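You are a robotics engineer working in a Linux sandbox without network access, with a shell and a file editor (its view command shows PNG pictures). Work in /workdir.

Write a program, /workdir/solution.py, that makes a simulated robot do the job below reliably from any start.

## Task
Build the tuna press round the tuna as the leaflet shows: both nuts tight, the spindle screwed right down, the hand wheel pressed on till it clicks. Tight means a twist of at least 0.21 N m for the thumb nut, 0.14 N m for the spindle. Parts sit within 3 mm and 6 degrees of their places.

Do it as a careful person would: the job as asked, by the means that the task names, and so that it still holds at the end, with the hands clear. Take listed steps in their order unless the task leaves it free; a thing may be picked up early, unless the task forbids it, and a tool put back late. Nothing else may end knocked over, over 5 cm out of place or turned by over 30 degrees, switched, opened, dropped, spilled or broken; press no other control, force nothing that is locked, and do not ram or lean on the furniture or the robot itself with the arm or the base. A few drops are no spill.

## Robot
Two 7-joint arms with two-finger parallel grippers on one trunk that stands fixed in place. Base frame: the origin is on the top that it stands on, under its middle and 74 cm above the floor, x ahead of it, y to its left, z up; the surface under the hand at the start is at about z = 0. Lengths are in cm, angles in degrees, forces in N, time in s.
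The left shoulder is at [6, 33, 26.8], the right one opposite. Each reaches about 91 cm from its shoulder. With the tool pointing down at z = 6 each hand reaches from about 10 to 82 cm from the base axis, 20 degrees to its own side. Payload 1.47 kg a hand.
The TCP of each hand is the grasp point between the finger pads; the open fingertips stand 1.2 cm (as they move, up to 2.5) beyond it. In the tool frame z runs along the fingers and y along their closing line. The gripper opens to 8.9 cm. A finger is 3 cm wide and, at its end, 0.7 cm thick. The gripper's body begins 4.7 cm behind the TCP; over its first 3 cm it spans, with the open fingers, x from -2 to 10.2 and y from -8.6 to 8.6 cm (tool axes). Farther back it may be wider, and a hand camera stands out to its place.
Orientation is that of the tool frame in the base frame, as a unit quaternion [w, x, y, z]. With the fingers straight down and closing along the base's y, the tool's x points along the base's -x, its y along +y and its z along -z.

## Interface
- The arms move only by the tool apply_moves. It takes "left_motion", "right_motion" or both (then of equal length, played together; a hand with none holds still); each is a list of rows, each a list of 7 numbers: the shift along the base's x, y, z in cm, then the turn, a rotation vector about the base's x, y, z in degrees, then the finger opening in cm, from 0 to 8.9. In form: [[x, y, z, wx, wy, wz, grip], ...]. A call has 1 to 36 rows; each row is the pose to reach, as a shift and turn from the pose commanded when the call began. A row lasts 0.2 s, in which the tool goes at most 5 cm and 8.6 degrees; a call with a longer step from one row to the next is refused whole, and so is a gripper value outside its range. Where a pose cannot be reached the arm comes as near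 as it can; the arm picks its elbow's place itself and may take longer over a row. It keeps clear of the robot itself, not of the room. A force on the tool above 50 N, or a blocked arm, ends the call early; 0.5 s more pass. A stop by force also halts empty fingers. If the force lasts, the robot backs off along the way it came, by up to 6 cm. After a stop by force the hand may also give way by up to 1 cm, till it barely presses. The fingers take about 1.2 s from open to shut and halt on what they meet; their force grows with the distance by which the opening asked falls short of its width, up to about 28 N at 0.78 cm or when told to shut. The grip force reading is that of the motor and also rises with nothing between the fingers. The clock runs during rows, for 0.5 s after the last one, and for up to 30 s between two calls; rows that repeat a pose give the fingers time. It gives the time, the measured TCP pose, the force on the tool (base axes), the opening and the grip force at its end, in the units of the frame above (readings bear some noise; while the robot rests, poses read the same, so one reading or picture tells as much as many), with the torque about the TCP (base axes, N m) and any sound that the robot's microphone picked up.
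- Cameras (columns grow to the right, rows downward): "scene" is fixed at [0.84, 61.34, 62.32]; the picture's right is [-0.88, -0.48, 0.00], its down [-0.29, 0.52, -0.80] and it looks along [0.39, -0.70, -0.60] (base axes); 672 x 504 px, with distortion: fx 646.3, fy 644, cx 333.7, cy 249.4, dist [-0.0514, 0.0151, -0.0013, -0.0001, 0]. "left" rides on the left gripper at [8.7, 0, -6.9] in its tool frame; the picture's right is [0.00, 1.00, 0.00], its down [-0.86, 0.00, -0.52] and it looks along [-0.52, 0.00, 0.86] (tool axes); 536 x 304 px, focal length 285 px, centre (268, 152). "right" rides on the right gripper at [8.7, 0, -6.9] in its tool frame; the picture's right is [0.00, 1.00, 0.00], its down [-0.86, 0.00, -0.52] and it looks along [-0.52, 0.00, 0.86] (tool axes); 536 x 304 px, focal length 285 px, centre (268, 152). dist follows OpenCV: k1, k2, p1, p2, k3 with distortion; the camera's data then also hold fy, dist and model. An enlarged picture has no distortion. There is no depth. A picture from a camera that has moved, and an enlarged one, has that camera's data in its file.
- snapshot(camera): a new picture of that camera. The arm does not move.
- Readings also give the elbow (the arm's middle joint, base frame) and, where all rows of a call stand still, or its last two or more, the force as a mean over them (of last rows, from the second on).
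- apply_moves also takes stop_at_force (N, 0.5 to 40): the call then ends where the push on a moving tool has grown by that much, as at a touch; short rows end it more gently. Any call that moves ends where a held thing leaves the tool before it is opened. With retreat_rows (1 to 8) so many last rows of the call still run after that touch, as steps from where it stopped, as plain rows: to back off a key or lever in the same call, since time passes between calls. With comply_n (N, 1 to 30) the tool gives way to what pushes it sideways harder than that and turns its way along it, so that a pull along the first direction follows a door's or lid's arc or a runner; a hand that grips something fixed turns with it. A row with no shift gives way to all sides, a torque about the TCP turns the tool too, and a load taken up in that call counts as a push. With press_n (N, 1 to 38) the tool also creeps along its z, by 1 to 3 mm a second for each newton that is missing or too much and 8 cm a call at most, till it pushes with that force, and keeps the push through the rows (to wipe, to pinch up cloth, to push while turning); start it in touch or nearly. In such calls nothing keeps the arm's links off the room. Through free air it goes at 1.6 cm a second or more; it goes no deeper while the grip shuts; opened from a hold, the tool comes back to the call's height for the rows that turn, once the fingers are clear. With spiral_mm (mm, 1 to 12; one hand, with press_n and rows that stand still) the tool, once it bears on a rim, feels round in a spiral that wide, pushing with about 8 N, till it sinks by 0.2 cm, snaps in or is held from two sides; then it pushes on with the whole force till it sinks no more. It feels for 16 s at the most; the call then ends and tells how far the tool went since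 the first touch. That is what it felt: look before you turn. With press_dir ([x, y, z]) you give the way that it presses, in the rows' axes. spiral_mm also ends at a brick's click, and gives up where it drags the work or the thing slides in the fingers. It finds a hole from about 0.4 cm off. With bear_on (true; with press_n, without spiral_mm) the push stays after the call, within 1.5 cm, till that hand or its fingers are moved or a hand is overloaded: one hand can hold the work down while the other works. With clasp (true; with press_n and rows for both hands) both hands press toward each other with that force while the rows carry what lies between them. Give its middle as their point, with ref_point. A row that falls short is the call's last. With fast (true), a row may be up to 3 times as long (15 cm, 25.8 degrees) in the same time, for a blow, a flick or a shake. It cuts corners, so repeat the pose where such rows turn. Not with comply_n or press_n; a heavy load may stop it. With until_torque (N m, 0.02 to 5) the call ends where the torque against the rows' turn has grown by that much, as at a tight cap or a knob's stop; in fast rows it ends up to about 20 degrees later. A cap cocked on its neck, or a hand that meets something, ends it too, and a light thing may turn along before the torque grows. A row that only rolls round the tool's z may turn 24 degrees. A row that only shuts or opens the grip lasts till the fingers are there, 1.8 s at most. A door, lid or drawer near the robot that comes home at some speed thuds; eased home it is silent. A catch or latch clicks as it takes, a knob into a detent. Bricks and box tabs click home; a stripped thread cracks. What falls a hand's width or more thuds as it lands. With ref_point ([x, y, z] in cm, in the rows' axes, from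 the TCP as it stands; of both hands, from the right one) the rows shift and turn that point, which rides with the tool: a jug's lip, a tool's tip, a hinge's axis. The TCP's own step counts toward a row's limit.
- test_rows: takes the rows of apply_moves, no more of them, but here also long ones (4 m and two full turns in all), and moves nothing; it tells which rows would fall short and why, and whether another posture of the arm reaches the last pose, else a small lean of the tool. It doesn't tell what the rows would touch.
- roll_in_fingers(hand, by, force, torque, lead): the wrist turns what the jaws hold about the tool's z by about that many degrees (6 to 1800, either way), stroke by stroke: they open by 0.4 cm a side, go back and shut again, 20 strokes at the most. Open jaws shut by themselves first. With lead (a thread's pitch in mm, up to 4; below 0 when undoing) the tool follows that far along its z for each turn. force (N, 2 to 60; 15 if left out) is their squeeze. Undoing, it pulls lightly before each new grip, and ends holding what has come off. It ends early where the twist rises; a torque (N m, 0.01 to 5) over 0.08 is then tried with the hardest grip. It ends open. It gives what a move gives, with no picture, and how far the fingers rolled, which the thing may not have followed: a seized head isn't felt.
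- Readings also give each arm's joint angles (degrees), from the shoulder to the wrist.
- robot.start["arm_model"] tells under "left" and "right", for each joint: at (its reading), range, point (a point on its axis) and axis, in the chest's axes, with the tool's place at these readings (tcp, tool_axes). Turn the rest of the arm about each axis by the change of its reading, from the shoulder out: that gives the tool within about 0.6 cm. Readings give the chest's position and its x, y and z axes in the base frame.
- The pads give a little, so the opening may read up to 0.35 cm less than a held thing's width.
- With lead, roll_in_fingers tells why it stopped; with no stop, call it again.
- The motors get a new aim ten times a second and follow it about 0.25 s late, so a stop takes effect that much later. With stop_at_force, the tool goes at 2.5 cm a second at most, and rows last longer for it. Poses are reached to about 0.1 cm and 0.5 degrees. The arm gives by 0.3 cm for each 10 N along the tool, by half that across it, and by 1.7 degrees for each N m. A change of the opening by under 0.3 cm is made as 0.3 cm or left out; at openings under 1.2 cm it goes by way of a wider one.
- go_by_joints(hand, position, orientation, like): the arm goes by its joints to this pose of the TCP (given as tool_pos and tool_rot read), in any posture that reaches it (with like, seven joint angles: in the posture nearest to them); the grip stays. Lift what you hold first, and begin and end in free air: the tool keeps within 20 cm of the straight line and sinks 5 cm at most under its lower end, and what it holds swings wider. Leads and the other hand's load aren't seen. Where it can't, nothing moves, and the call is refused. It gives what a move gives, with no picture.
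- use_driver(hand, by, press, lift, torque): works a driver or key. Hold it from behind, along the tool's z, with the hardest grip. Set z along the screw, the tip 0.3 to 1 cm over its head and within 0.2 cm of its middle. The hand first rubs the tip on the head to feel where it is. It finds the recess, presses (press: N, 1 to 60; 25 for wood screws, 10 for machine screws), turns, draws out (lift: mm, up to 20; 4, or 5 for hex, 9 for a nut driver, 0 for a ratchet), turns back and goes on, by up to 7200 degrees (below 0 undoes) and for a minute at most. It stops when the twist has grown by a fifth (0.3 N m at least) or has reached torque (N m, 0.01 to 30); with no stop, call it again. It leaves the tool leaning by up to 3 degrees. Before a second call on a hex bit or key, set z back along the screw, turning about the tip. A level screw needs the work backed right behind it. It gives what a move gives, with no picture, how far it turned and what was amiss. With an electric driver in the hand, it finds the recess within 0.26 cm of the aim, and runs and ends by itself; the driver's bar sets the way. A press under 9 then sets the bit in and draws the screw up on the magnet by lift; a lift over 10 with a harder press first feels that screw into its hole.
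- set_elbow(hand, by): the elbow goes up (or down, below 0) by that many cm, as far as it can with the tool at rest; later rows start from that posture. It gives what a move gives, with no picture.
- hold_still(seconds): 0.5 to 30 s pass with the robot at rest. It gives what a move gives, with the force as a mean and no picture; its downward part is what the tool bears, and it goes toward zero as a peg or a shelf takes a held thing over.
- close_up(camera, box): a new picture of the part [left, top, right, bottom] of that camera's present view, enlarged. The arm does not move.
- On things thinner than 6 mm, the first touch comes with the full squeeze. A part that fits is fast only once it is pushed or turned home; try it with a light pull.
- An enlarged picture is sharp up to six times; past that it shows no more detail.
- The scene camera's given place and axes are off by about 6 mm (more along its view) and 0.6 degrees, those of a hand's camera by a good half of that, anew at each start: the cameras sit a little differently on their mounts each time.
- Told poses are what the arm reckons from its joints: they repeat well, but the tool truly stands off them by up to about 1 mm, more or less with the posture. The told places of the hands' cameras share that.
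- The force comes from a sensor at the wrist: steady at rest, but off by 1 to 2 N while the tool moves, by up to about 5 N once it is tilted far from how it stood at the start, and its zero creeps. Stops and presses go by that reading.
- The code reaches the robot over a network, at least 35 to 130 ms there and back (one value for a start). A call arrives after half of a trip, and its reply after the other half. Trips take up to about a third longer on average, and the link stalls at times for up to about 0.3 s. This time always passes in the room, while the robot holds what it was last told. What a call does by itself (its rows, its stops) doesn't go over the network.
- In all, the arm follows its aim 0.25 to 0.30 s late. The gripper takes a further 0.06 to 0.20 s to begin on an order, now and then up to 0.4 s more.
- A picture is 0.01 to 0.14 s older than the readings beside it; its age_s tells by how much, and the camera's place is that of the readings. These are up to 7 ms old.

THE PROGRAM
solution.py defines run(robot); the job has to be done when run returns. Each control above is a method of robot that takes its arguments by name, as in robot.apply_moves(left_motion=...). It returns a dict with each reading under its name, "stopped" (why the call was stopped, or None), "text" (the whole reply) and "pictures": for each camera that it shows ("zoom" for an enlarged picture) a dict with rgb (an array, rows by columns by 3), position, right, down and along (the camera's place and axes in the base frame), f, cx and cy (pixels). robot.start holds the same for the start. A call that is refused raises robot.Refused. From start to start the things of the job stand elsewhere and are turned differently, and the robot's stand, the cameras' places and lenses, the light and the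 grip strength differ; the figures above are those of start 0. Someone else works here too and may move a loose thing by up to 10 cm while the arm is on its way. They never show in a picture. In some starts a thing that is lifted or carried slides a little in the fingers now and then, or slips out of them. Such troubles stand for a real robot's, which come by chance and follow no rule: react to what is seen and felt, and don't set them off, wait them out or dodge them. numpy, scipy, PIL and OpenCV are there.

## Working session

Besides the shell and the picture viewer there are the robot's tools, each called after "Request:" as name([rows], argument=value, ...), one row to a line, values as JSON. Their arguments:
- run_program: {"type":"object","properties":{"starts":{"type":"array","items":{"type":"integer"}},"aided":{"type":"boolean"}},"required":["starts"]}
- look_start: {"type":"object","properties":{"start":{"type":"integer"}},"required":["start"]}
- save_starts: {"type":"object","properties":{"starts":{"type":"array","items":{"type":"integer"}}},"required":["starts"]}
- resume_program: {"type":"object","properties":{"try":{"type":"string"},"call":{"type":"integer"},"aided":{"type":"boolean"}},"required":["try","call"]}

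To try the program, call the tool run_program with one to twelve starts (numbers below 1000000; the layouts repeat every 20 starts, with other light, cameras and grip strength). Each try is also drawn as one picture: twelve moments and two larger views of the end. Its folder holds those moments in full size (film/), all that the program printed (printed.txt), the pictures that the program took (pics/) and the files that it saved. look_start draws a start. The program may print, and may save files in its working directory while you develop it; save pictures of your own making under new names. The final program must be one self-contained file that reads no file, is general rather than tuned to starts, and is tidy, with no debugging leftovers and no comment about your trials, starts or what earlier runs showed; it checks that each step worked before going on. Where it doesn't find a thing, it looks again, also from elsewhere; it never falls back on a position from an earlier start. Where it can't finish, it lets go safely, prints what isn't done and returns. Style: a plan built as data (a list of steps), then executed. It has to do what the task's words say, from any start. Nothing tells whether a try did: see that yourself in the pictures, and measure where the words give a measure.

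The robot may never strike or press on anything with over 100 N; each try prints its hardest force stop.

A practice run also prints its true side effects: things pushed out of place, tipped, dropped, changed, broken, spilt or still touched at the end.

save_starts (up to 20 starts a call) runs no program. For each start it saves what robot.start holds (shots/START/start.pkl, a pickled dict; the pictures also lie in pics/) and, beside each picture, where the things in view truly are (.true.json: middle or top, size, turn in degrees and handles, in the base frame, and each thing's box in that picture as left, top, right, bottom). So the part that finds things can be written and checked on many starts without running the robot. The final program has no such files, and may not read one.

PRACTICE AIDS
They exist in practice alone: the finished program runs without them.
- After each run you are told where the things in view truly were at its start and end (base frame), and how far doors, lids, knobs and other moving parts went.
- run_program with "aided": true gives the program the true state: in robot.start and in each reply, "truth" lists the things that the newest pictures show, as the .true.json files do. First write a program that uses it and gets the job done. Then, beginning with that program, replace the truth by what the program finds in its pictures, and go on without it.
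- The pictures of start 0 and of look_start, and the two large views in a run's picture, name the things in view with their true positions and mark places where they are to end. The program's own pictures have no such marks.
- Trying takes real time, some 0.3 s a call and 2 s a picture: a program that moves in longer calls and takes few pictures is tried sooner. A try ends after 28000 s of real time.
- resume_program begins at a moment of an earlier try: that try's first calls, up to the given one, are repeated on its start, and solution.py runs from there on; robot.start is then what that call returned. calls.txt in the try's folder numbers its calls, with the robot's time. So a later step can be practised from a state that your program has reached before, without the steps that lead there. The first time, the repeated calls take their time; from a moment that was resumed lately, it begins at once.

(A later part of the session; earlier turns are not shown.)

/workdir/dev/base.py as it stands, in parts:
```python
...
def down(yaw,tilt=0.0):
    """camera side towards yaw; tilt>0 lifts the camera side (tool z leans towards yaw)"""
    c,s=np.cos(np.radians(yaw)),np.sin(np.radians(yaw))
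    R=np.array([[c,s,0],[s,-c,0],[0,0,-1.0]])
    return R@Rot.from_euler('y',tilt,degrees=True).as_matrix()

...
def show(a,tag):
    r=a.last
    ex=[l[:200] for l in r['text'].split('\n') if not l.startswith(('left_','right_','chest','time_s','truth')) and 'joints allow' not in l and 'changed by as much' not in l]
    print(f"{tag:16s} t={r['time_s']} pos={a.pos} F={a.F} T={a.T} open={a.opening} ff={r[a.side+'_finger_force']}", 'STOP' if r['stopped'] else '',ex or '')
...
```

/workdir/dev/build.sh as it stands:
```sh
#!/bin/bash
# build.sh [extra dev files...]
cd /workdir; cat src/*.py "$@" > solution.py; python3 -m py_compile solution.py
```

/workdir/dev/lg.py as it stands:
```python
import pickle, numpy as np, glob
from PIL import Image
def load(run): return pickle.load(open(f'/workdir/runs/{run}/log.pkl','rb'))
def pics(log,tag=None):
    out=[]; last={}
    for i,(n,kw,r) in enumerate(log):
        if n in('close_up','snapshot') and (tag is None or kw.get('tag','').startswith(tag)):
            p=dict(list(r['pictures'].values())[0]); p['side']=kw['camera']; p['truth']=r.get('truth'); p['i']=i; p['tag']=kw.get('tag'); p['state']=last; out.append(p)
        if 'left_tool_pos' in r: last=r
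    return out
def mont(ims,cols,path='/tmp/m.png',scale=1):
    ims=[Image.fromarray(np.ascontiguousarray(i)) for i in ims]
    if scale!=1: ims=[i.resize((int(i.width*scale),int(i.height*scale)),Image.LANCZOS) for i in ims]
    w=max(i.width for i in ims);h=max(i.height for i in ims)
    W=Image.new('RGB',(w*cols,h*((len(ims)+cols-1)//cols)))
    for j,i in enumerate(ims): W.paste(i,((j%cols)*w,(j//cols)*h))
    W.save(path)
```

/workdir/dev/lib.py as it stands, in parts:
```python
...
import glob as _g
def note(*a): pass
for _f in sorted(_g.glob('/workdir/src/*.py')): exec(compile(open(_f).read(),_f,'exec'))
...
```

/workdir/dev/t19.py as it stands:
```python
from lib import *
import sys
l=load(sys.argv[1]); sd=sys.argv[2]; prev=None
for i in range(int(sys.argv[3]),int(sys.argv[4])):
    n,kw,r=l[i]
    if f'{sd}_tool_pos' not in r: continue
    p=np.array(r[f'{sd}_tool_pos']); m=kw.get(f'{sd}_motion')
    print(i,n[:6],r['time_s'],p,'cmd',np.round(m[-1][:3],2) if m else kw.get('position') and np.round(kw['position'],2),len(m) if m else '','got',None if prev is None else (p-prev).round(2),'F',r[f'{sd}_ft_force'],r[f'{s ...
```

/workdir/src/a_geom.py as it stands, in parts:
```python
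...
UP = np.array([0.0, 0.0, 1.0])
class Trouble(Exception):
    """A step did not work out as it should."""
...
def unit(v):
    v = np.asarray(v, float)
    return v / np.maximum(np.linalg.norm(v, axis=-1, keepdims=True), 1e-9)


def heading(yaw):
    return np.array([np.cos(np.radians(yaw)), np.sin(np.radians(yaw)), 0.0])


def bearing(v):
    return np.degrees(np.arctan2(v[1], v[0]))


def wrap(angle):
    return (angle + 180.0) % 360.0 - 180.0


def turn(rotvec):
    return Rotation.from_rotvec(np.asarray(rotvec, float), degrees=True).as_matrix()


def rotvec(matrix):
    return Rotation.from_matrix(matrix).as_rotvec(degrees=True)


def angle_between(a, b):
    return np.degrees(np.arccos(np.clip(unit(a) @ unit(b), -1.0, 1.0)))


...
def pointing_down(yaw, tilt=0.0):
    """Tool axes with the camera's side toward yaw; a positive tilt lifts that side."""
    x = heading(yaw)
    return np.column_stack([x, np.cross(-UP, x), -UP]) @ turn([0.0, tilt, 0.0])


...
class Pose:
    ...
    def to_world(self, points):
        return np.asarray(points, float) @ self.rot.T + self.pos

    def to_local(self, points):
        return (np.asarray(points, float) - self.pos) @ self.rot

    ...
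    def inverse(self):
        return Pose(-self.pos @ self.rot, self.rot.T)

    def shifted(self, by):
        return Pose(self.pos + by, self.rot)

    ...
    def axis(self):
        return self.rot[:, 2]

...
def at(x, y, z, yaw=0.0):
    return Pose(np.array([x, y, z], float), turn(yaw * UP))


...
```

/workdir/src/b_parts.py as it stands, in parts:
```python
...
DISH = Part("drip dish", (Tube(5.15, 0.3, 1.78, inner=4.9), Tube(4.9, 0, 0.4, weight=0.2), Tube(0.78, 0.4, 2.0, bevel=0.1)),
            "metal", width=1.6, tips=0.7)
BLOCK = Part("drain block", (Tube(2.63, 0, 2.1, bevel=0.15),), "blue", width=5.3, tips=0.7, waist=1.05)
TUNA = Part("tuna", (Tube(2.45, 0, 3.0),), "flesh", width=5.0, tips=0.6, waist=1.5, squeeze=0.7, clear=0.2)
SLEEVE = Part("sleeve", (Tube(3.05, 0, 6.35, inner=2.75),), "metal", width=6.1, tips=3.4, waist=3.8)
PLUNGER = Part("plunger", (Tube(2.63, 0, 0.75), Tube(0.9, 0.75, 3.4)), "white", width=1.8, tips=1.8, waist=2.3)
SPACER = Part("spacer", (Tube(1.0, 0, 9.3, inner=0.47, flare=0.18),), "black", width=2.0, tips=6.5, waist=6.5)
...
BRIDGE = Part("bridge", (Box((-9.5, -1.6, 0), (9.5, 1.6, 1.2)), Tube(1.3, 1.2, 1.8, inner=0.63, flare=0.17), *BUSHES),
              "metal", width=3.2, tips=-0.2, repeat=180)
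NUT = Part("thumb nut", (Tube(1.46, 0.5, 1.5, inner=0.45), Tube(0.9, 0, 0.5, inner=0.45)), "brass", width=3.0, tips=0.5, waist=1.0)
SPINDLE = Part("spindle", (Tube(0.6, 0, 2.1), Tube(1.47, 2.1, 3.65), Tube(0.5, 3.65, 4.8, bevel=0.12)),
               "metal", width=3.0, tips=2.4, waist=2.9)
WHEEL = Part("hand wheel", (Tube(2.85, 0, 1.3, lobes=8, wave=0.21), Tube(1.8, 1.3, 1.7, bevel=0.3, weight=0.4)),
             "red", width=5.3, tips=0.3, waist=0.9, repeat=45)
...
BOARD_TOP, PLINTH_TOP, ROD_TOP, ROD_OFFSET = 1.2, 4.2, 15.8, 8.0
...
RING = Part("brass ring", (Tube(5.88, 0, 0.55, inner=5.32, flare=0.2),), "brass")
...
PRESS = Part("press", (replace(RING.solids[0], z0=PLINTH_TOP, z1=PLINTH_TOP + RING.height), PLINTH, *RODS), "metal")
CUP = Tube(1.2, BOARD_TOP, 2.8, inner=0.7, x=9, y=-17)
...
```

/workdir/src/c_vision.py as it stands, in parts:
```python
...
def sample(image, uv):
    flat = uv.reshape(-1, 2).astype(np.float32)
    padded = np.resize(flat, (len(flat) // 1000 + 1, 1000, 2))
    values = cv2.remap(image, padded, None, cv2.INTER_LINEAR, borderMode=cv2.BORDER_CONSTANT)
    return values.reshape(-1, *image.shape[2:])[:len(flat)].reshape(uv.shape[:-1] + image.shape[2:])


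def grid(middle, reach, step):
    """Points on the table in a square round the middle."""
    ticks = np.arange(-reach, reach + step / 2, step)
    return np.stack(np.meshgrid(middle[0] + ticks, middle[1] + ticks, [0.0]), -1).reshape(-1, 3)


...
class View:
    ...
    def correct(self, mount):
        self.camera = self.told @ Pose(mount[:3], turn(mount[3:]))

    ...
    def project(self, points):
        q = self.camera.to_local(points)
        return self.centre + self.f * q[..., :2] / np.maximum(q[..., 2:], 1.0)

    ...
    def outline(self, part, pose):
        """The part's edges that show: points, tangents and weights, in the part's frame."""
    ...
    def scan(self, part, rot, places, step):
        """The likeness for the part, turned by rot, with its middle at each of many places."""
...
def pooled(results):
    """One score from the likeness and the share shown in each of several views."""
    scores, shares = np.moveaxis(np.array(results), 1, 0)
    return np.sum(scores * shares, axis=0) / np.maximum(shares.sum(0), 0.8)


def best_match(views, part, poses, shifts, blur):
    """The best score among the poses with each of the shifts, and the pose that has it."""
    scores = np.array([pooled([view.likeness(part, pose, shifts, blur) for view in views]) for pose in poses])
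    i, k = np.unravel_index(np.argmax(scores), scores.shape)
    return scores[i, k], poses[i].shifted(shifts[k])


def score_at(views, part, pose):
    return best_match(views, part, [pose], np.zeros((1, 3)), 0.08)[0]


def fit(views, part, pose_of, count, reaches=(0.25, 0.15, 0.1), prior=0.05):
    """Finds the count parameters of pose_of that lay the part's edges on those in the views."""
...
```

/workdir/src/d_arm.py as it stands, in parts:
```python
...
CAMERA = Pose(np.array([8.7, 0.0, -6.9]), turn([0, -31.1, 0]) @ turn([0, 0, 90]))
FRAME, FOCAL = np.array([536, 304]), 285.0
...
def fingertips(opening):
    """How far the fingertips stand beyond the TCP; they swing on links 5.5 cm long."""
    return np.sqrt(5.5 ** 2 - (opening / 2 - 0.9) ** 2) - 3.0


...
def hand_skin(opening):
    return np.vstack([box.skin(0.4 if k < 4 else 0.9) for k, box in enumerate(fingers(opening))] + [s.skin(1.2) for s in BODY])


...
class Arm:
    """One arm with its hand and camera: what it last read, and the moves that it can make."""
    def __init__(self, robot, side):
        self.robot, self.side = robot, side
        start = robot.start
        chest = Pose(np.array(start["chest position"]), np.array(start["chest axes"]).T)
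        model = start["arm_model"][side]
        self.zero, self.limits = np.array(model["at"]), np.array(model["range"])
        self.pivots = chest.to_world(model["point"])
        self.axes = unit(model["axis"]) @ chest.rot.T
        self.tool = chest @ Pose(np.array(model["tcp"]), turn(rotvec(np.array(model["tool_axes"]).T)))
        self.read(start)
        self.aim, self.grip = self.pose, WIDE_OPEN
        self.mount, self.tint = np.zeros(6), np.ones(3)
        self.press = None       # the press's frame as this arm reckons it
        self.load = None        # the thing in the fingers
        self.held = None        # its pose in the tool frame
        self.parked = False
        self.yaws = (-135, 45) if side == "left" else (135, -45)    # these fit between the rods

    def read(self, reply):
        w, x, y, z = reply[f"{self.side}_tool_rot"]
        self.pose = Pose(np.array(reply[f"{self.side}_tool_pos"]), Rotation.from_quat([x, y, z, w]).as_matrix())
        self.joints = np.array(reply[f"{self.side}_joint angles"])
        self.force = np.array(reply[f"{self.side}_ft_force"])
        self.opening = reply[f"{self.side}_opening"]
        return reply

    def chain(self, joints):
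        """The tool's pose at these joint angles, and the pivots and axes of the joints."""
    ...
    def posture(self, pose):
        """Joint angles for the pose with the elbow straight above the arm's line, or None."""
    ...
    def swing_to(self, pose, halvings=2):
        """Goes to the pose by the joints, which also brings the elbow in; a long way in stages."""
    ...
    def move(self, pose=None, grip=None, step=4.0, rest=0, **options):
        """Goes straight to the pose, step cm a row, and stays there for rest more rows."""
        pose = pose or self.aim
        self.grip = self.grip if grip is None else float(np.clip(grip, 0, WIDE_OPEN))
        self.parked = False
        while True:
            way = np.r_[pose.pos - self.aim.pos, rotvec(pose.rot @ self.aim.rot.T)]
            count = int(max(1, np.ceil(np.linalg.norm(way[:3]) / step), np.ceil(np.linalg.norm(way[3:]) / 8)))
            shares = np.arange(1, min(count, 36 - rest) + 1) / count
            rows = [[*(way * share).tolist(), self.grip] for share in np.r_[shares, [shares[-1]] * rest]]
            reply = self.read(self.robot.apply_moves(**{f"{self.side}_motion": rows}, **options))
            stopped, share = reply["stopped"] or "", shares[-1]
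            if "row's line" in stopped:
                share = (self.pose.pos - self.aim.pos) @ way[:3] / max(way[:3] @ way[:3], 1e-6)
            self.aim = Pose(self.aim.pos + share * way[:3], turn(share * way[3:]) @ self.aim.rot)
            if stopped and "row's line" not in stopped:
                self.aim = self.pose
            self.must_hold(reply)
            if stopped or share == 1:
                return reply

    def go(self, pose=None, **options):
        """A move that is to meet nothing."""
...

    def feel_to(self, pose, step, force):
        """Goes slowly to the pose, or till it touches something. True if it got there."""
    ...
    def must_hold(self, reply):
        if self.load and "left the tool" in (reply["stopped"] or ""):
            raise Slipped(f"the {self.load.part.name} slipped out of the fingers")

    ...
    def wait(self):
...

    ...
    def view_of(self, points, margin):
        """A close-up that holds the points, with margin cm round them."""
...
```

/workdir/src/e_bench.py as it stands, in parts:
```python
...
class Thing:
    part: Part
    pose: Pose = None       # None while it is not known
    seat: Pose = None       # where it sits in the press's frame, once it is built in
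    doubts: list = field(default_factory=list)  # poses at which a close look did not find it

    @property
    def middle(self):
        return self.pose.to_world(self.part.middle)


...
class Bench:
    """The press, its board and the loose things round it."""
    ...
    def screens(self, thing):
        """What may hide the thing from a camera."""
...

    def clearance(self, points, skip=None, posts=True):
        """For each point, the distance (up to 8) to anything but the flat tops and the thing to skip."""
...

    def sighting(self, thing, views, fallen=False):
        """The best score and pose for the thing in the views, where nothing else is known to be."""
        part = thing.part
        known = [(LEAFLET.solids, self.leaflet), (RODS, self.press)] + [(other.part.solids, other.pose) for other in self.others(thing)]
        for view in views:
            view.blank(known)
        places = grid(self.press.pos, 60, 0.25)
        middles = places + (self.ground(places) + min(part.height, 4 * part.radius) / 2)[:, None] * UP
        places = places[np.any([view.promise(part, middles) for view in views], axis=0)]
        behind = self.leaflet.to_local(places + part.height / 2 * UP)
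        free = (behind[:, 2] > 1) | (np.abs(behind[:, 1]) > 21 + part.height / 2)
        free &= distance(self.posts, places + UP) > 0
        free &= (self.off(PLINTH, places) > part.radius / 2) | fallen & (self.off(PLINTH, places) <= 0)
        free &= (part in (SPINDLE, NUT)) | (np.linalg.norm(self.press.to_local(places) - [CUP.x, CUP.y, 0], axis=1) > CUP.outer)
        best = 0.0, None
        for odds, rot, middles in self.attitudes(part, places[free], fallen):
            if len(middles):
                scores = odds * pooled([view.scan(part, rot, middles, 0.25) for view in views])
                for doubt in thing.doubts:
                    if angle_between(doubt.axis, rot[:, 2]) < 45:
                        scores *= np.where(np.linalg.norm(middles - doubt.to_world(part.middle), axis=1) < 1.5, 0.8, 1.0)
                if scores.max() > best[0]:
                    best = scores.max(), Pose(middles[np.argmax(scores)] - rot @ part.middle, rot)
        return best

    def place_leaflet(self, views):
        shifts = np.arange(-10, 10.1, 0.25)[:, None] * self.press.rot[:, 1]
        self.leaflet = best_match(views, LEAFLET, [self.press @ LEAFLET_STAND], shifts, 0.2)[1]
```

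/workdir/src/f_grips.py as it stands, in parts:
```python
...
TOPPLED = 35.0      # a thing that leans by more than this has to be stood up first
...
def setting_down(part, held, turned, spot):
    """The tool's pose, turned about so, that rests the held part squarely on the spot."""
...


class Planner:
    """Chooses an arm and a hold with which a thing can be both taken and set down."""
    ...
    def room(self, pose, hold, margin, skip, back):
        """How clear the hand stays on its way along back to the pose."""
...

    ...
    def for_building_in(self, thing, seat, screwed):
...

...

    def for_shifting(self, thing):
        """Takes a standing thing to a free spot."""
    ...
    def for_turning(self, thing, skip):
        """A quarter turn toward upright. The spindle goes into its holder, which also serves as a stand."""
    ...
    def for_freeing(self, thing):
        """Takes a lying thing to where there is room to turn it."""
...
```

```bash
cd /workdir/dev; python3 t19.py 015_start1 left 123 134 | cut -c1-250; python3 t19.py 015_start1 right 90 100 | cut -c1-150; python3 - <<'E'
from lib import *
l=load('015_start1')
print(l[97][2]['text'][:900])
print([k for k in l[97][2].keys()])
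E
```

```text
123 hold_s 176.5 [31.02 -7.99 11.19] cmd None  got None F [-0.1, -0.6, -1.1] 5.28 
125 apply_ 179.1 [31.02 -7.95  9.58] cmd [ 0.   0.  -1.6] 5 got [ 0.    0.04 -1.61] F [-0.2, -0.7, -1.2] 5.28 
126 apply_ 180.2 [30.94 -8.09  9.44] cmd [-0.02 -0.07 -0.07] 2 got [-0.08 -0.14 -0.14] F [0.0, -0.8, -1.1] 5.28 
127 hold_s 181.3 [30.93 -8.1   9.45] cmd None  got [-0.01 -0.01  0.01] F [0.0, -0.8, -0.9] 5.28 
128 apply_ 183.2 [30.98 -8.11  8.75] cmd [ 0.    0.   -2.24] 15 got [ 0.05 -0.01 -0.7 ] F [-0.3, -0.7, -1.1] 5.28 stopped in row 7 (left hand): the force on the tool changed by as much as was asked; the commanded pose now li
129 apply_ 184.6 [30.98 -8.1   8.65] cmd [ 0.    0.   -0.15] 4 got [ 0.    0.01 -0.1 ] F [-0.2, -0.7, -1.0] 5.28 
130 apply_ 187.3 [30.98 -8.14  7.52] cmd [ 0.    0.   -1.44] 10 got [ 0.   -0.04 -1.13] F [-0.1, -0.7, -0.6] 5.28 stopped in row 10 (left hand): the force on the tool changed by as much as was asked; the commanded pose now l
131 apply_ 188.6 [30.98 -8.14  7.52] cmd [0. 0. 0.] 1 got [0. 0. 0.] F [0.0, -0.7, -0.7] 6.27 
132 apply_ 190.2 [30.96 -8.07 14.04] cmd [0.  0.  6.5] 5 got [-0.02  0.07  6.52] F [0.1, -0.9, -1.0] 6.27 
133 hold_s 191.3 [30.97 -8.09 14.  ] cmd None  got [ 0.01 -0.02 -0.04] F [0.0, -0.6, -1.0] 6.27 
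90 go_by_ 134.6 [31.04 -7.99 20.71] cmd [31.03 -7.97 20.72]  got None F [0.6, 0.0, -1.3] 1.58 
91 apply_ 136.2 [31.05 -8.01  9.92] cmd [  0.     0.   -10.75] 5 got [  0.01  -0.02 -10.79] F [0.5, 0.1, -1.2] 1.58 
92 hold_s 137.2 [31.05 -8.01  9.96] cmd None  got [0.   0.   0.04] F [0.7, 0.3, -1.3] 1.58 
94 apply_ 139.1 [31.04 -8.01  8.35] cmd [ 0.   0.  -1.6] 5 got [-0.01  0.   -1.61] F [0.5, 0.2, -1.4] 1.58 
95 apply_ 140.1 [31.05 -8.01  8.36] cmd [-0.01  0.04  0.02] 2 got [0.01 0.   0.01] F [0.5, 0.3, -1.4] 1.58 
96 hold_s 141.2 [31.05 -8.01  8.36] cmd None  got [0. 0. 0.] F [0.5, 0.1, -1.5] 1.58 
97 apply_ 143.7 [31.03 -7.99  7.4 ] cmd [ 0.    0.   -1.24] 9 got [-0.02  0.02 -0.96] F [0.3, 0.2, -0.3] 1.58 stopped in row 9 (right hand): the force
98 apply_ 144.8 [31.03 -8.    7.39] cmd [0. 0. 0.] 1 got [ 0.   -0.01 -0.01] F [0.3, 0.0, -0.1] 2.61 
99 apply_ 146.5 [31.02 -7.97 13.96] cmd [0.  0.  6.5] 5 got [-0.01  0.03  6.57] F [0.5, 0.2, -0.3] 2.61 
time_s: 143.7
left_tool_pos: [36.05, 39.95, 31.99]
left_tool_rot: [0.002, 1.0, -0.001, -0.001]
left_ft_force: [0.0, -0.3, -0.7]
left_wrist_torque: [0.04, 0.0, 0.0]
left_opening: 8.88
left_finger_force: 0.0
left_joint angles: [-12.7, -33.4, -0.3, 132.0, 0.0, 81.5, -13.1]
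left_elbow: [-5.38, 30.4, 54.2]
right_tool_pos: [31.03, -7.99, 7.4]
right_tool_rot: [-0.001, 0.925, -0.379, -0.001]
right_ft_force: [0.3, 0.2, -0.3]
right_wrist_torque: [0.06, 0.0, 0.02]
right_opening: 1.58
right_finger_force: 27.7
right_joint angles: [40.4, -5.4, 4.6, 152.1, 1.0, 33.2, 88.8]
right_elbow: [7.61, -31.09, 56.5]
right joints allow a turn about the tool's z of: [90.0, -260.0]
chest position: [-0.0, -0.0, 26.79]
chest axes: [[1.0, 0.0, 0.0], [0.0, 1.0, 0.0], [0.0, 0.0, 1.0]]
stopped in row 9 (right hand): the force on the tool changed by as much as was asked; the commanded pose now lies on the row's line, as f
['stopped', 'text', 'time_s', 'left_tool_pos', 'left_tool_rot', 'left_ft_force', 'left_wrist_torque', 'left_opening', 'left_finger_force', 'left_joint angles', 'left_elbow', 'right_tool_pos', 'right_tool_rot', 'right_ft_force', 'right_wrist_torque', 'right_opening', 'right_finger_force', 'right_joint angles', 'right_elbow', "right joints allow a turn about the tool's z of", 'chest position', 'chest axes', 'stopped in row 9 (right hand)', 'truth', 'pictures']
```

```bash
cd /workdir && cp src/g_job.py dev/g_job_old.txt && cat > src/g_job.py <<'E'


# ---------------------------------------------------------------------------- the plan

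@dataclass(frozen=True)
class Step:
    """Builds in one part. Heights are those of its foot, in the frame of the press."""
    part: Part
    meets: float            # where it may first touch
    rests: float            # where it comes to rest by its own weight
    y: float = 0.0
    over: Part = None       # the part with which it is lined up, if not the press itself
    soft: bool = False      # it may touch the tuna
    home: float = 0.0       # where it ends, if it is screwed or pressed on from there
    lead: float = 0.0       # mm a turn
    torque: float = 0.0     # N m, with a margin over what counts as tight


PLAN = [
    Step(DISH, meets=4.75, rests=PLINTH_TOP),
    Step(BLOCK, meets=6.2, rests=4.6, over=DISH),
    Step(TUNA, meets=6.7, rests=6.7, over=BLOCK, soft=True),
    Step(SLEEVE, meets=9.7, rests=4.6, over=BLOCK, soft=True),
    Step(PLUNGER, meets=10.95, rests=9.7, over=SLEEVE, soft=True),
    Step(SPACER, meets=ROD_TOP, rests=PLINTH_TOP, y=ROD_OFFSET),
    Step(SPACER, meets=ROD_TOP, rests=PLINTH_TOP, y=-ROD_OFFSET),
    Step(BRIDGE, meets=ROD_TOP, rests=13.5),
    Step(NUT, meets=ROD_TOP, rests=15.45, y=ROD_OFFSET, home=14.7, lead=1.25, torque=0.3),
    Step(NUT, meets=ROD_TOP, rests=15.45, y=-ROD_OFFSET, home=14.7, lead=1.25, torque=0.3),
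    Step(SPINDLE, meets=15.3, rests=14.75, over=BRIDGE, home=13.2, lead=4.0, torque=0.2),
    Step(WHEEL, meets=18.0, rests=17.6, over=SPINDLE, home=16.75),
]

# Parts that are easy to tell come first, so that nothing else is looked for where they are.
SEARCH_ORDER = (BRIDGE, DISH, BLOCK, TUNA, SLEEVE, PLUNGER, WHEEL, NUT, SPACER, SPINDLE)
SURVEY_ROWS = (42, 29, 16, 3, -10, -23, -36)
ATTEMPTS = 14       # for one step, counting each time that a hand sets out for its part


# ---------------------------------------------------------------------------- doing it

def overhead(place, height):
    """The tool's pose that has the camera at that height over the place, looking nearly down."""
    rot = pointing_down(-90, 21)
    return Pose(place * [1, 1, 0] + height * UP - rot @ CAMERA.pos, rot)


class Job:
    def __init__(self, robot):
        self.robot = robot
        self.left, self.right = self.arms = [Arm(robot, side) for side in ("left", "right")]
        self.bench = self.planner = None
        self.grip = None    # the one in use
        self.done = []      # steps

    # ------------------------------------------------------------------------ getting about

    def travel(self, arm, goal):
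        """Takes the hand to the goal from above, no higher over the things than it has to."""
        def raised(pose, floor):
            return pose.shifted(max(floor - pose.to_world(shape)[:, 2].min(), 0) * UP)

        def free(joints):
            points = arm.chain(joints)[0].to_world(shape[::3])
            return self.bench.clearance(points, arm.load).min() > 1.2 and points[:, 2].min() > 10

        shape = arm.shape()
        for floor in (12.5, 15, 17.5, 20, 23, 26, 30, 35):
            start, end = raised(arm.aim, floor), raised(goal, floor)
            first, last = arm.posture(start), arm.posture(end)
            first = arm.joints if first is None else first
            if last is not None and all(map(free, np.linspace(first, last, 4 + int(np.abs(last - first).max() / 5))[1:])):
                if start.pos[2] > arm.aim.pos[2] + 0.1:
                    arm.go(start, step=2.5)
                arm.swing_to(end)
                if end.pos[2] > goal.pos[2] + 0.01:
                    arm.go(goal, step=2.5)
                return
        raise Trouble(f"the {arm.side} hand finds no free way")

    def park(self, arm):
        if not arm.parked:
            place = self.bench.press.to_world([15, -43, 44]) if arm is self.right else np.array([36.0, 40, 36])
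            self.travel(arm, Pose(place, pointing_down(0)))
            arm.parked = True

    def bring(self, arm, goal):
        self.park(self.right if arm is self.left else self.left)
        self.travel(arm, goal)

    # ------------------------------------------------------------------------ finding things

    def find_press(self):
        self.right.swing_to(Pose(np.array([44.0, -42, 36]), pointing_down(0)))
        for x, y in ((34, -12), (34, 12), (46, -4), (28, -4)):
            self.left.swing_to(overhead(np.array([x, y, 0.0]), 44))
            view = self.left.view([0, 0, *FRAME])
            places = grid([x, y + 8], 26, 0.25) + (PLINTH_TOP + RING.height / 2) * UP
            ring = places[np.argmax(pooled([view.scan(RING, np.eye(3), places, 0.25)]))]
            poses = [at(*ring[:2], 0, yaw) for yaw in range(-45, 46, 3)]
            score, press = best_match([view], PRESS, poses, grid([0, 0], 0.5, 0.25), 0.2)
            note('press', score, press.pos, press.yaw)
            if score > PRESS.clear:
                self.bench = Bench(press, self.arms)
                self.planner = Planner(self.bench, self.arms)
                return
        raise Trouble("the press is not to be seen")

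    def calibrate(self, arm):
        """Looks at the press from all round to learn how the camera sits and where the press is."""
        press, views = self.bench.press, []
        one, other = arm.yaws
        for y, z, yaw in ((8, 22, one), (0, 24, one), (0, 9, one), (0, 9, other), (0, 24, other), (-8, 22, other)):
            self.bring(arm, press @ Pose(np.array([0.0, y, z]), pointing_down(yaw)))
            views.append(arm.view_of(press.to_world(PRESS.skin), 1.0))

        def pose_of(x):
            for view in views:
                view.correct(x[3:])
            return press @ at(x[0], x[1], 0, x[2])

        x = fit(views, PRESS, pose_of, 9, reaches=(0.8, 0.6, 0.4, 0.25, 0.15, 0.1), prior=0.5)
        arm.press, arm.mount = pose_of(x), x[3:]
        marble = np.median(sample(views[1].smooth, views[1].project(grid(press.pos, 3.5, 0.1) + PLINTH_TOP * UP)), axis=0)
        arm.tint = marble / marble.mean()
        note('calib', arm.side, x, arm.press.pos, arm.press.yaw, score_at(views, PRESS, arm.press))
        if score_at(views, PRESS, arm.press) < PRESS.clear:
            raise Trouble(f"the {arm.side} camera does not make out the press")

    def survey(self, rows, x=8):
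        """Pictures from high over the board, one for each y of the press's frame."""
        views = []
        for y in rows:
            arm = self.left if y > -4 else self.right
            place = overhead(self.bench.press.to_world([x, y, 0]), 44)
            if arm.posture(place) is not None:
                self.bring(arm, place)
                views.append(arm.view([86, 0, 450, 206]))
        return views

    def take_stock(self):
        self.find_press()
        self.calibrate(self.left)
        self.bench.press = self.left.press
        views = self.survey(SURVEY_ROWS[:4])
        self.calibrate(self.right)
        views += self.survey(SURVEY_ROWS[4:])
        self.bench.place_leaflet(views)
        self.bench.things = [Thing(part) for part in SEARCH_ORDER for step in PLAN if step.part is part]
        self.bench.update(views)

    def search(self, thing):
        """Looks all over the bench again, and from elsewhere too if the thing does not show."""
        for x in (8, -6, 20):
            self.bench.update(self.survey(SURVEY_ROWS, x))
            if thing.pose:
                return
            thing.fallen = True
        raise Trouble(f"the {thing.part.name} is not to be seen")

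    def look_at(self, arm, thing, reach=1.2):
        """The thing's pose by a close look at where it is thought to be, or None if it is not there."""
        part, pose = thing.part, thing.pose
        view = arm.view_of(pose.to_world(part.skin), reach + 0.5)
        view.screens += self.bench.screens(thing)
        lying, leaning = TOPPLED < pose.lean < 150, 5 < pose.lean <= TOPPLED

        def moved(pose, shift, by):
            middle, rot = pose.to_world(part.middle), turn(by)
            return Pose(middle + shift + rot @ (pose.pos - middle), rot @ pose.rot)

        spins = np.arange(-24, 25, 4) if lying or part is WHEEL else np.arange(-4, 5, 1) if part is BRIDGE else [0]
        poses = [moved(pose, 0, spin * UP) for spin in spins]
        if leaning:
            poses = [moved(pose, 0, [a, b, 0]) for a, b in product((-8, -4, 0, 4, 8), repeat=2)]
        elif lying:
            poses += [moved(pose, 0, 180 * UP) for pose in poses if part is not SPACER and part is not SLEEVE]
        elif part is NUT:
            poses.append(moved(pose, 0, [180, 0, 0]))
        score, pose = best_match([view], part, poses, grid([0, 0], reach, 0.1), 0.1)

        def pose_of(x):
            return moved(pose, [x[0], x[1], 0], 10 * x[2:] * [leaning, leaning, lying or part.repeat > 0])

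        if score > part.clear and not (lying and part is SPINDLE):
            pose = pose_of(fit([view], part, pose_of, 5))
        note('look', part.name, score, pose.to_world(part.middle), pose.lean, bearing(pose.axis) if pose.lean > 5 else pose.yaw, view=view, show=(part, pose))
        return pose if score > part.clear else None

    def look_in_hand(self, arm):
        """Finds whether the held part has slid in the fingers, and how it now sits."""
        part, held = arm.load.part, arm.held
        view = arm.view_of((arm.pose @ held).to_world(part.skin), 0.8)
        view.by_colour = False

        def moved(held, x):
            about, rot = np.array([0, 0, fingertips(arm.opening) - 1]), turn([0, 10 * x[2], 0])
            return Pose(about + [x[0], 0, x[1]] + rot @ (held.pos - about), rot @ held.rot)

        shifts = np.array([[x, 0, z] for x in np.arange(-0.6, 0.61, 0.1) for z in np.arange(-0.3, 1.6, 0.1)])
        poses = [arm.pose @ moved(held, [0, 0, pitch]) for pitch in np.arange(-1.2, 1.3, 0.4)]
        score, pose = best_match([view], part, poses, shifts @ arm.pose.rot.T, 0.06)
        rough = arm.pose.inverse() @ pose
        fine = moved(rough, fit([view], part, lambda x: arm.pose @ moved(rough, x), 3, reaches=(0.15, 0.1, 0.06)))
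        note('in hand', part.name, score, score_at([view], part, arm.pose @ held), fine.pos - held.pos, rotvec(fine.rot @ held.rot.T)[1], view=view, show=(part, arm.pose @ fine))
        if score > 0.3 and score > 1.25 * score_at([view], part, arm.pose @ held):
            arm.held = fine

    # ------------------------------------------------------------------------ handling

    def fetch(self, thing, grip):
        """Takes the thing with that grip. False if a close look shows that it needs another."""
        part, arm, hold, expected = thing.part, grip.arm, grip.hold, thing.pose
        self.grip = grip
        take = expected @ hold.tool
        rise = expected.to_world(part.skin)[:, 2].max() + 3 - take.to_world(hand_skin(hold.width))[:, 2].min()
        note('fetch', part.name, arm.side, 'tilt', hold.tilt, 'width', hold.width, 'yaw', take.yaw, 'to', self.bench.press.to_local(grip.spot))
        arm.go(grip=hold.width + hold.margin)
        self.bring(arm, take.shifted(rise * take.axis / take.axis[2]))
        thing.pose = self.look_at(arm, thing)
        if thing.pose is None:
            thing.doubts.append(expected)
            raise Trouble(f"the {part.name} is not where it was")
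        take = thing.pose @ hold.tool
        if angle_between(expected.axis, thing.pose.axis) > 30 or self.planner.room(take, hold, hold.margin, thing, -take.axis) < 0.05:
            return False
        self.planner.failed.append(grip)
        arm.go(take.shifted((rise - 2) * take.axis / take.axis[2]))
        if not arm.feel_to(take, 0.4, 3):
            raise Trouble(f"the fingers meet something on their way to the {part.name}")
        arm.go(grip=hold.width - part.squeeze)
        arm.wait()
        note('gripped', arm.opening, arm.force, arm.pose.pos - take.pos)
        if not -0.8 < arm.opening - hold.width < 0.3:
            raise Trouble(f"the fingers did not get the {part.name}")
        self.planner.failed.pop()
        along = (arm.pose.inverse() @ thing.pose).pos * [1, 0, 1]
        arm.load, arm.held, arm.width = thing, Pose(along + hold.tool.inverse().pos * [0, 1, 0], hold.tool.rot.T), hold.width
        arm.go(arm.aim.shifted(2 * UP), step=0.7)
        return True

    def resting(self, grip, spot):
        """The tool's pose with the held part resting on the spot; the bridge lies along the rods."""
        arm, part = grip.arm, grip.arm.load.part
        pose = setting_down(part, arm.held, grip.turned, spot)
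        if part is BRIDGE:
            skew = wrap(2 * ((pose @ arm.held).yaw - arm.press.yaw - 90)) / 2
            pose = setting_down(part, arm.held, turn(-skew * UP) @ pose.rot, spot)
        return pose

    def lower(self, grip, spot, meets=0.0, soft=False):
        """Lowers the held part till it rests on the spot, feeling its way in from meets cm higher."""
        arm, part = grip.arm, grip.arm.load.part
        self.bring(arm, self.resting(grip, spot).shifted((meets + 2) * UP))
        self.look_in_hand(arm)
        goal, pace = self.resting(grip, spot), 0.06 if soft else 0.12
        arm.go(goal.shifted((meets + 1.0) * UP), step=0.4)
        arm.go(goal.shifted((meets + 0.5) * UP + (arm.aim.pos - arm.pose.pos) * [0.7, 0.7, 0]), step=0.2, rest=3)
        free, landings = arm.force, 0
        note('  over', arm.pose.pos - goal.pos, rotvec(arm.pose.rot @ goal.rot.T))
        for _ in range(30):
            gap = arm.pose.pos[2] - goal.pos[2]
            arm.move(arm.aim.shifted(-min(gap + 0.15, 2.0) * UP), step=pace, stop_at_force=2.5)
            gap = arm.pose.pos[2] - goal.pos[2]
            note('  lower', arm.pose.pos - goal.pos, arm.force - free, arm.stopped)
            if gap < 0.12:
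                return
            if not arm.stopped:
                continue
            arm.move(arm.aim.shifted(-pace * UP), rest=3)
            push, gap = arm.force - free, arm.pose.pos[2] - goal.pos[2]
            note('  push', arm.pose.pos - goal.pos, push, arm.torque)
            if np.hypot(*push[:2]) > 0.7:
                arm.move(arm.aim.shifted(pace * UP + (0.015 * push + 0.03 * unit(push * [1, 1, 0])) * [1, 1, 0]))
            elif push[2] > 1.2:
                if gap < 0.25:
                    return
                landings += 1
                aside = 0.1 * np.sqrt(landings) * heading(137.5 * landings)
                arm.move(arm.aim.shifted(0.4 * UP))
                arm.move(goal.shifted((gap + 0.3) * UP + aside), rest=1)
        raise Trouble(f"the {part.name} does not go down")

    def let_go(self, arm):
        """Opens the fingers and lifts the hand clear."""
        thing, arm.load = arm.load, None
        thing.pose = arm.pose @ arm.held
        arm.go(grip=arm.width + 1.0)
        top = thing.pose.to_world(thing.part.skin)[:, 2].max()
        arm.go(arm.aim.shifted((top + 3 - arm.pose.to_world(arm.shape())[:, 2].min()) * UP), step=1.0)

    def relocate(self, thing, grip):
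        """Sets the thing down again, turned or in another place, so that it is easier to take."""
        in_holder = thing.part is SPINDLE and grip.hold.tilt != 0
        if self.fetch(thing, grip):
            self.lower(grip, grip.spot, CUP.z1 - CUP.z0 if in_holder else 0.0)
            self.let_go(grip.arm)

    def centre(self, arm, thing, spot):
        """Pushes a soft part to the middle by closing the fingers lightly across their first grip."""
        part = thing.part
        pose = Pose(spot + (part.tips + fingertips(part.width)) * UP, pointing_down(arm.aim.yaw + 90 * (-1) ** (wrap(arm.aim.yaw) > 0)))
        arm.go(grip=part.width + 1.6)
        self.travel(arm, pose.shifted(4 * UP))
        if not arm.feel_to(pose, 0.2, 2.5):
            raise Trouble(f"the fingers meet the {part.name}")
        arm.go(grip=part.width - 0.3)
        note('centred', arm.pose.pos - pose.pos, arm.opening)
        arm.go(grip=part.width + 1.0)
        arm.go(pose.shifted(5.5 * UP), step=1.0)

    def screw(self, arm, step):
        start = arm.pose.pos[2]
        for _ in range(5):
            reply = arm.read(self.robot.roll_in_fingers(hand=arm.side, by=720, force=15, torque=step.torque, lead=step.lead))
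            arm.aim, arm.grip = arm.pose, arm.opening
            note('  roll', start - arm.pose.pos[2], reply['stopped'], [l[:150] for l in reply['text'].split('\n') if not l.startswith(('left', 'right', 'chest', 'time'))])
            if "torque asked" in reply["text"]:
                return
        raise Trouble(f"the {step.part.name} does not come tight")

    def press_on(self, arm, thing):
        """Presses on the middle of the thing with closed fingers, harder and harder till it clicks."""
        top = thing.pose.to_world(thing.part.height * UP)
        arm.go(grip=0)
        arm.go(Pose(top + (fingertips(0) + 0.6) * UP, arm.aim.rot), step=1.0)
        arm.move(arm.aim.shifted(-2 * UP), step=0.2, stop_at_force=3)
        for force in (8, 16, 24, 30, 34, 38):
            heard = arm.move(press_n=force, rest=8).get("heard")
            note('  press', force, arm.pose.pos, arm.force, heard, arm.stopped)
            if heard or arm.stopped:
                break
        arm.move(arm.aim.shifted(7 * UP), step=1.5, rest=2)
        arm.aim = arm.pose
        arm.go(grip=6)
        if not heard:
            raise Trouble("the hand wheel does not click")

    def seat_of(self, step):
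        """Where the step's part is to rest, in the frame of the press."""
        base = next((other.seat.pos for other in self.bench.things if other.part is step.over), [0, step.y, 0])
        return np.array([base[0], base[1], step.rests])

    def build_in(self, step, thing, grip):
        arm = grip.arm
        if not self.fetch(thing, grip):
            return
        self.lower(grip, grip.spot, step.meets - step.rests, step.soft)
        if step.lead:
            self.screw(arm, step)
        self.let_go(arm)
        if step.part is TUNA:
            self.centre(arm, thing, grip.spot)
        if step.home and not step.lead:
            self.press_on(arm, thing)
        self.inspect(arm, step, thing)

    def inspect(self, arm, step, thing):
        """Checks by a close look that the part sits in its place."""
        place = arm.press.to_world(self.seat_of(step) * [1, 1, 0] + (step.home or step.rests) * UP)
        thing.pose = Pose(place, turn(thing.pose.yaw * UP))
        thing.pose = self.look_at(arm, thing, 0.6)
        if thing.pose is None:
            raise Trouble(f"the {step.part.name} is not in its place")
        thing.seat = arm.press.inverse() @ thing.pose
        note('SEAT', step.part.name, thing.seat.pos)

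    # ------------------------------------------------------------------------ the steps

    def advance(self, step, thing):
        """Does the next thing that brings the part nearer to its seat."""
        if thing.pose is None:
            return self.search(thing)
        if thing.pose.lean > TOPPLED:
            grip = self.planner.for_turning(thing, thing) or self.planner.for_freeing(thing)
        else:
            grip = self.planner.for_building_in(thing, self.seat_of(step), step.lead > 0)
            if grip:
                return self.build_in(step, thing, grip)
            grip = self.planner.for_shifting(thing)
        if grip is None:
            raise Trouble(f"neither hand gets at the {thing.part.name}")
        self.relocate(thing, grip)

    def recover(self, thing, trouble):
        """Frees the hand after trouble. The thing is then looked for anew."""
        if self.grip:
            arm = self.grip.arm
            if arm.load and not isinstance(trouble, Slipped):
                raise trouble
            thing.fallen |= arm.load is not None
            arm.load = None
            arm.go(grip=max(arm.grip, self.grip.hold.width + 1))
            arm.move(arm.aim.shifted(-4 * arm.aim.axis), step=1.0)
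        self.grip = thing.pose = None

    def carry_out(self, step):
        loose = [thing for thing in self.bench.things if thing.part is step.part and thing.seat is None]
        thing = min(loose, key=lambda thing: thing.pose.lean if thing.pose else 360)
        for _ in range(ATTEMPTS):
            try:
                self.advance(step, thing)
            except Trouble as trouble:
                note('TROUBLE', trouble, loud=True)
                self.recover(thing, trouble)
            if thing.seat:
                self.planner.failed.clear()
                return self.done.append(step)
        raise Trouble(f"the {step.part.name} could not be built in")


def run(robot):
    job = Job(robot)
    try:
        job.take_stock()
        for step in PLAN:
            job.carry_out(step)
        for arm in job.arms:
            job.park(arm)
        print("The press is built.")
    except Trouble as trouble:
        print(f"Stopped because {trouble}. Not built in:", ", ".join(step.part.name for step in PLAN[len(job.done):]))
E
python3 - <<'E'
p='/workdir/src/d_arm.py'; s=open(p).read()
s=s.replace('''        self.held = None        # its pose in the tool frame
''','''        self.held = None        # its pose in the tool frame
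        self.width = 0.0        # its width between the fingers
''')
s=s.replace('''        self.opening = reply[f"{self.side}_opening"]
        return reply''','''        self.torque = np.array(reply[f"{self.side}_wrist_torque"])
        self.opening = reply[f"{self.side}_opening"]
        self.stopped = reply.get("stopped") or ""
        return reply''')
s=s.replace('''            stopped, share = reply["stopped"] or "", shares[-1]
''','''            stopped, share = self.stopped, shares[-1]
''')
s=s.replace('''        if self.load and "left the tool" in (reply["stopped"] or ""):
''','''        if self.load and ("left the tool" in self.stopped or self.opening < self.width - 0.9):
''')
open(p,'w').write(s)
p='/workdir/src/e_bench.py'; s=open(p).read()
s=s.replace('''    doubts: list = field''','''    fallen: bool = False    # it may lie in any way
    doubts: list = field''')
s=s.replace('''    def sighting(self, thing, views, fallen=False):
        """The best score and pose for the thing in the views, where nothing else is known to be."""
        part = thing.part
''','''    def sighting(self, thing, views):
        """The best score and pose for the thing in the views, where nothing else is known to be."""
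        part, fallen = thing.part, thing.fallen
''')
s=s.replace('''    def place_leaflet(self''','''    def update(self, views):
        """Checks the loose things against the views, and looks for those that are not where they were."""
        loose = [thing for thing in self.things if thing.seat is None]
        for thing in loose:
            if thing.pose:
                score = best_match(views, thing.part, [thing.pose], grid([0, 0], 0.4, 0.2), 0.15)[0]
                note('still there', thing.part.name, score)
                thing.pose = thing.pose if score > 1.2 * thing.part.clear else None
        for thing in loose:
            if thing.pose is None:
                score, pose = self.sighting(thing, views)
                note('spot', thing.part.name, score, pose and pose.to_world(thing.part.middle), pose and pose.lean)
                thing.pose = pose if score > 0.85 * thing.part.clear else None

    def place_leaflet(self''')
open(p,'w').write(s)
p='/workdir/src/b_parts.py'; s=open(p).read()
s=s.replace('"metal", width=3.2, tips=-0.2, repeat=180','"metal", width=3.2, tips=0.2, repeat=180')
open(p,'w').write(s)
E
cat > dev/logger.py <<'E'


_LOG = []; _PICS = [0]
def note(*a, view=None, show=None, loud=False):
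    def f(x):
        if isinstance(x, np.ndarray): return '[' + ' '.join(f'{v:.2f}' for v in x.ravel()) + ']'
        if isinstance(x, (float, np.floating)): return f'{x:.2f}'
        return (str(x)[:22] if str(x).startswith('stopped in') else str(x))
    line = f'{len(_LOG) - 1:4d} ' + ' '.join(f(x) for x in a)
    if view is not None:
        im = np.clip(view.image, 0, 255).astype(np.uint8).copy()
        if show:
            p, t, w = view.outline(*show)
            for (u, v), k in zip(view.project(show[1].to_world(p)), w):
                if abs(u) < 5000 and abs(v) < 5000: cv2.circle(im, (int(round(u)), int(round(v))), 1, (0, 255, 0) if k >= .9 else (255, 0, 255), -1)
        cv2.imwrite(f'v{len(_LOG) - 1:04d}.jpg', im[..., ::-1])
    open('dbg.txt', 'a').write(line + '\n')
    if loud: print(line[:200])


class _Log:
    """dev only: records every call"""
    def __init__(s, robot):
        import pickle
        s._r = robot; s.Refused = robot.Refused; s.log = _LOG; s.start = robot.start
        if 'arm_model' not in s.start:
            st = dict(robot.hold_still(seconds=0.5)); st['arm_model'] = pickle.load(open('/workdir/shots/0/start.pkl', 'rb'))['arm_model']; s.start = st
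        s.log.append(('start', {}, s.start)); s.tag = ''
    def __getattr__(s, name):
        f = getattr(s._r, name)
        def call(**kw):
            r = f(**kw)
            s.log.append((name, dict(kw, tag=s.tag), r))
            odd = [l[:120] for l in r.get('text', '').split('\n') if any(w in l for w in ('leant', 'hardest', 'blocked', 'heard', 'short', 'overload'))]
            if odd and name != 'test_rows': note('  !!', name, odd, loud=any('leant' in l or 'hardest' in l for l in odd))
            return r
        return call
    def save(s):
        import pickle
        pickle.dump(s.log, open('log.pkl', 'wb'))
_run = run
def run(robot):
    import time
    t = time.time(); lg = _Log(robot)
    try: _run(lg)
    finally: lg.save(); print('real s', round(time.time() - t), 'calls', len(lg.log))
E
sed -i 's/^def note(\*a): pass/def note(*a,**k): pass/' dev/lib.py
dev/build.sh dev/logger.py
```

```text
(no output)
```

Request:
run_program(starts=[1,0], aided=true)

```text
start 1: the program ran to its end; ended at 1033 s after 464 calls; force stops 0; side effects: none; picture: runs/016_start1/film.png
truly, at the start (base frame, cm): drip dish middle [35.0, 12.0, 2.2], turned -90.0 degrees; drain block middle [35.7, 22.2, 2.3], turned 6.0 degrees; cake of tuna middle [47.3, 9.1, 2.7], turned -54.0 degrees; perforated sleeve middle [52.3, 21.0, 4.1], turned -81.0 degrees; plunger middle [27.5, -26.9, 2.9], turned -18.0 degrees; bridge bar middle [47.5, -33.5, 3.3], turned -90.0 degrees; spacer tube middle [40.0, -33.0, 5.9], turned -90.0 degrees; spacer tube middle [40.0, -39.0, 5.9], turned -90.0 degrees; thumb nut middle [26.3, -34.9, 2.0], turned 137.0 degrees; thumb nut middle [25.9, -41.0, 2.0], turned -52.0 degrees; spindle middle [40.0, -25.0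, 3.6], turned -90.0 degrees; hand wheel middle [45.3, -16.9, 2.1], turned -58.0 degrees; press plinth middle [31.0, -8.0, 8.5], turned -90.0 degrees; press parts board middle [36.0, -8.0, 1.4], turned -90.0 degrees; tuna press leaflet middle [62.4, -11.1, 13.3], turned -90.0 degrees
truly, at the end (base frame, cm): drip dish middle [31.0, -8.0, 5.2], turned -67.0 degrees; drain block middle [31.0, -7.9, 5.7], turned -47.0 degrees; cake of tuna middle [31.1, -8.0, 8.2], turned -129.0 degrees; perforated sleeve middle [31.0, -7.9, 7.8], turned -58.0 degrees; plunger middle [31.0, -7.9, 11.4], turned -71.0 degrees; bridge bar middle [31.0, -7.9, 14.4], turned -90.0 degrees; spacer tube middle [31.0, 0.0, 8.8], turned -68.0 degrees; spacer tube middle [31.1, -16.0, 8.9], turned -67.0 degrees; thumb nut middle [31.0, 0.0, 15.4], turned 114.0 degrees; thumb nut middle [25.9, -41.0, 2.0], turned -52.0 degrees; spindle middle [40.0, -25.0, 3.6], turned -90.0 degrees; hand wheel middle [45.3, -16.9, 2.1], turned -58.0 degrees; tuna press leaflet middle [62.4, -11.1, 13.3], turned -90.0 degrees; press plinth middle [31.0, -8.0, 8.5], turned -90.0 degrees
 300 TROUBLE the thumb nut is not where it was
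 326 TROUBLE neither hand gets at the thumb nut
 349 TROUBLE neither hand gets at the thumb nut
 372 TROUBLE neither hand gets at the thumb nut
 395 TROUBLE neither hand gets at the thumb nut
 418 TROUBLE neither hand gets at the thumb nut
 441 TROUBLE neither hand gets at the thumb nut
Stopped because the thumb nut could not be built in. Not built in: thumb nut, spindle, hand wheel
real s 3525 calls 465

start 0: the program ran to its end; ended at 1775 s after 1193 calls; force stops 0; side effects: none; picture: runs/016_start0/film.png
truly, at the start (base frame, cm): drip dish middle [35.0, 12.0, 2.2], turned -90.0 degrees; drain block middle [34.0, 24.0, 2.3], turned -90.0 degrees; cake of tuna middle [44.6, 15.1, 2.7], turned -93.0 degrees; perforated sleeve middle [45.7, 7.0, 4.4], turned 149.0 degrees; plunger middle [26.8, -23.9, 2.9], turned 10.0 degrees; bridge bar middle [47.5, -33.5, 3.3], turned -90.0 degrees; spacer tube middle [40.0, -33.0, 5.9], turned -90.0 degrees; spacer tube middle [40.0, -39.0, 5.9], turned -90.0 degrees; thumb nut middle [29.4, -32.8, 2.0], turned 16.0 degrees; thumb nut middle [35.4, -43.1, 2.0], turned 175.0 degrees; spindle middle [41.7, -19.7, 2.7], turned 133.0 degrees; hand wheel middle [43.7, -6.9, 2.1], turned 89.0 degrees; press plinth middle [31.0, -8.0, 8.5], turned -90.0 degrees; press parts board middle [36.0, -8.0, 1.4], turned -90.0 degrees; tuna press leaflet middle [62.3, -11.3, 13.3], turned -90.0 degrees
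truly, at the end (base frame, cm): drip dish middle [31.0, -8.0, 5.2], turned -67.0 degrees; drain block middle [31.0, -8.0, 5.7], turned 158.0 degrees; cake of tuna middle [31.0, -8.0, 8.2], turned -162.0 degrees; perforated sleeve middle [31.1, -8.0, 7.8], turned 81.0 degrees; plunger middle [31.1, -8.0, 11.4], turned -28.0 degrees; bridge bar middle [31.0, -8.0, 14.4], turned -90.0 degrees; spacer tube middle [31.0, -16.0, 8.9], turned -68.0 degrees; spacer tube middle [31.0, 0.0, 8.8], turned -67.0 degrees; thumb nut middle [29.4, -32.8, 2.0], turned 16.0 degrees; thumb nut middle [31.0, 0.0, 15.4], turned -174.0 degrees; spindle middle [41.6, -19.9, 2.7], turned -138.0 degrees; hand wheel middle [43.7, -6.9, 2.1], turned 89.0 degrees; tuna press leaflet middle [62.3, -11.3, 13.3], turned -90.0 degrees
 294 TROUBLE the thumb nut is not in its place
 365 TROUBLE the thumb nut is not to be seen
 434 TROUBLE the thumb nut is not to be seen
 503 TROUBLE the thumb nut is not to be seen
 572 TROUBLE the thumb nut is not to be seen
 641 TROUBLE the thumb nut is not to be seen
 710 TROUBLE the thumb nut is not to be seen
 779 TROUBLE the thumb nut is not to be seen
 848 TROUBLE the thumb nut is not to be seen
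 917 TROUBLE the thumb nut is not to be seen
 986 TROUBLE the thumb nut is not to be seen
1055 TROUBLE the thumb nut is not to be seen
1124 TROUBLE the thumb nut is not to be seen
1193 TROUBLE the thumb nut is not to be seen
Stopped because the thumb nut could not be built in. Not built in: thumb nut, thumb nut, spindle, hand wheel
real s 2077 calls 1194
```

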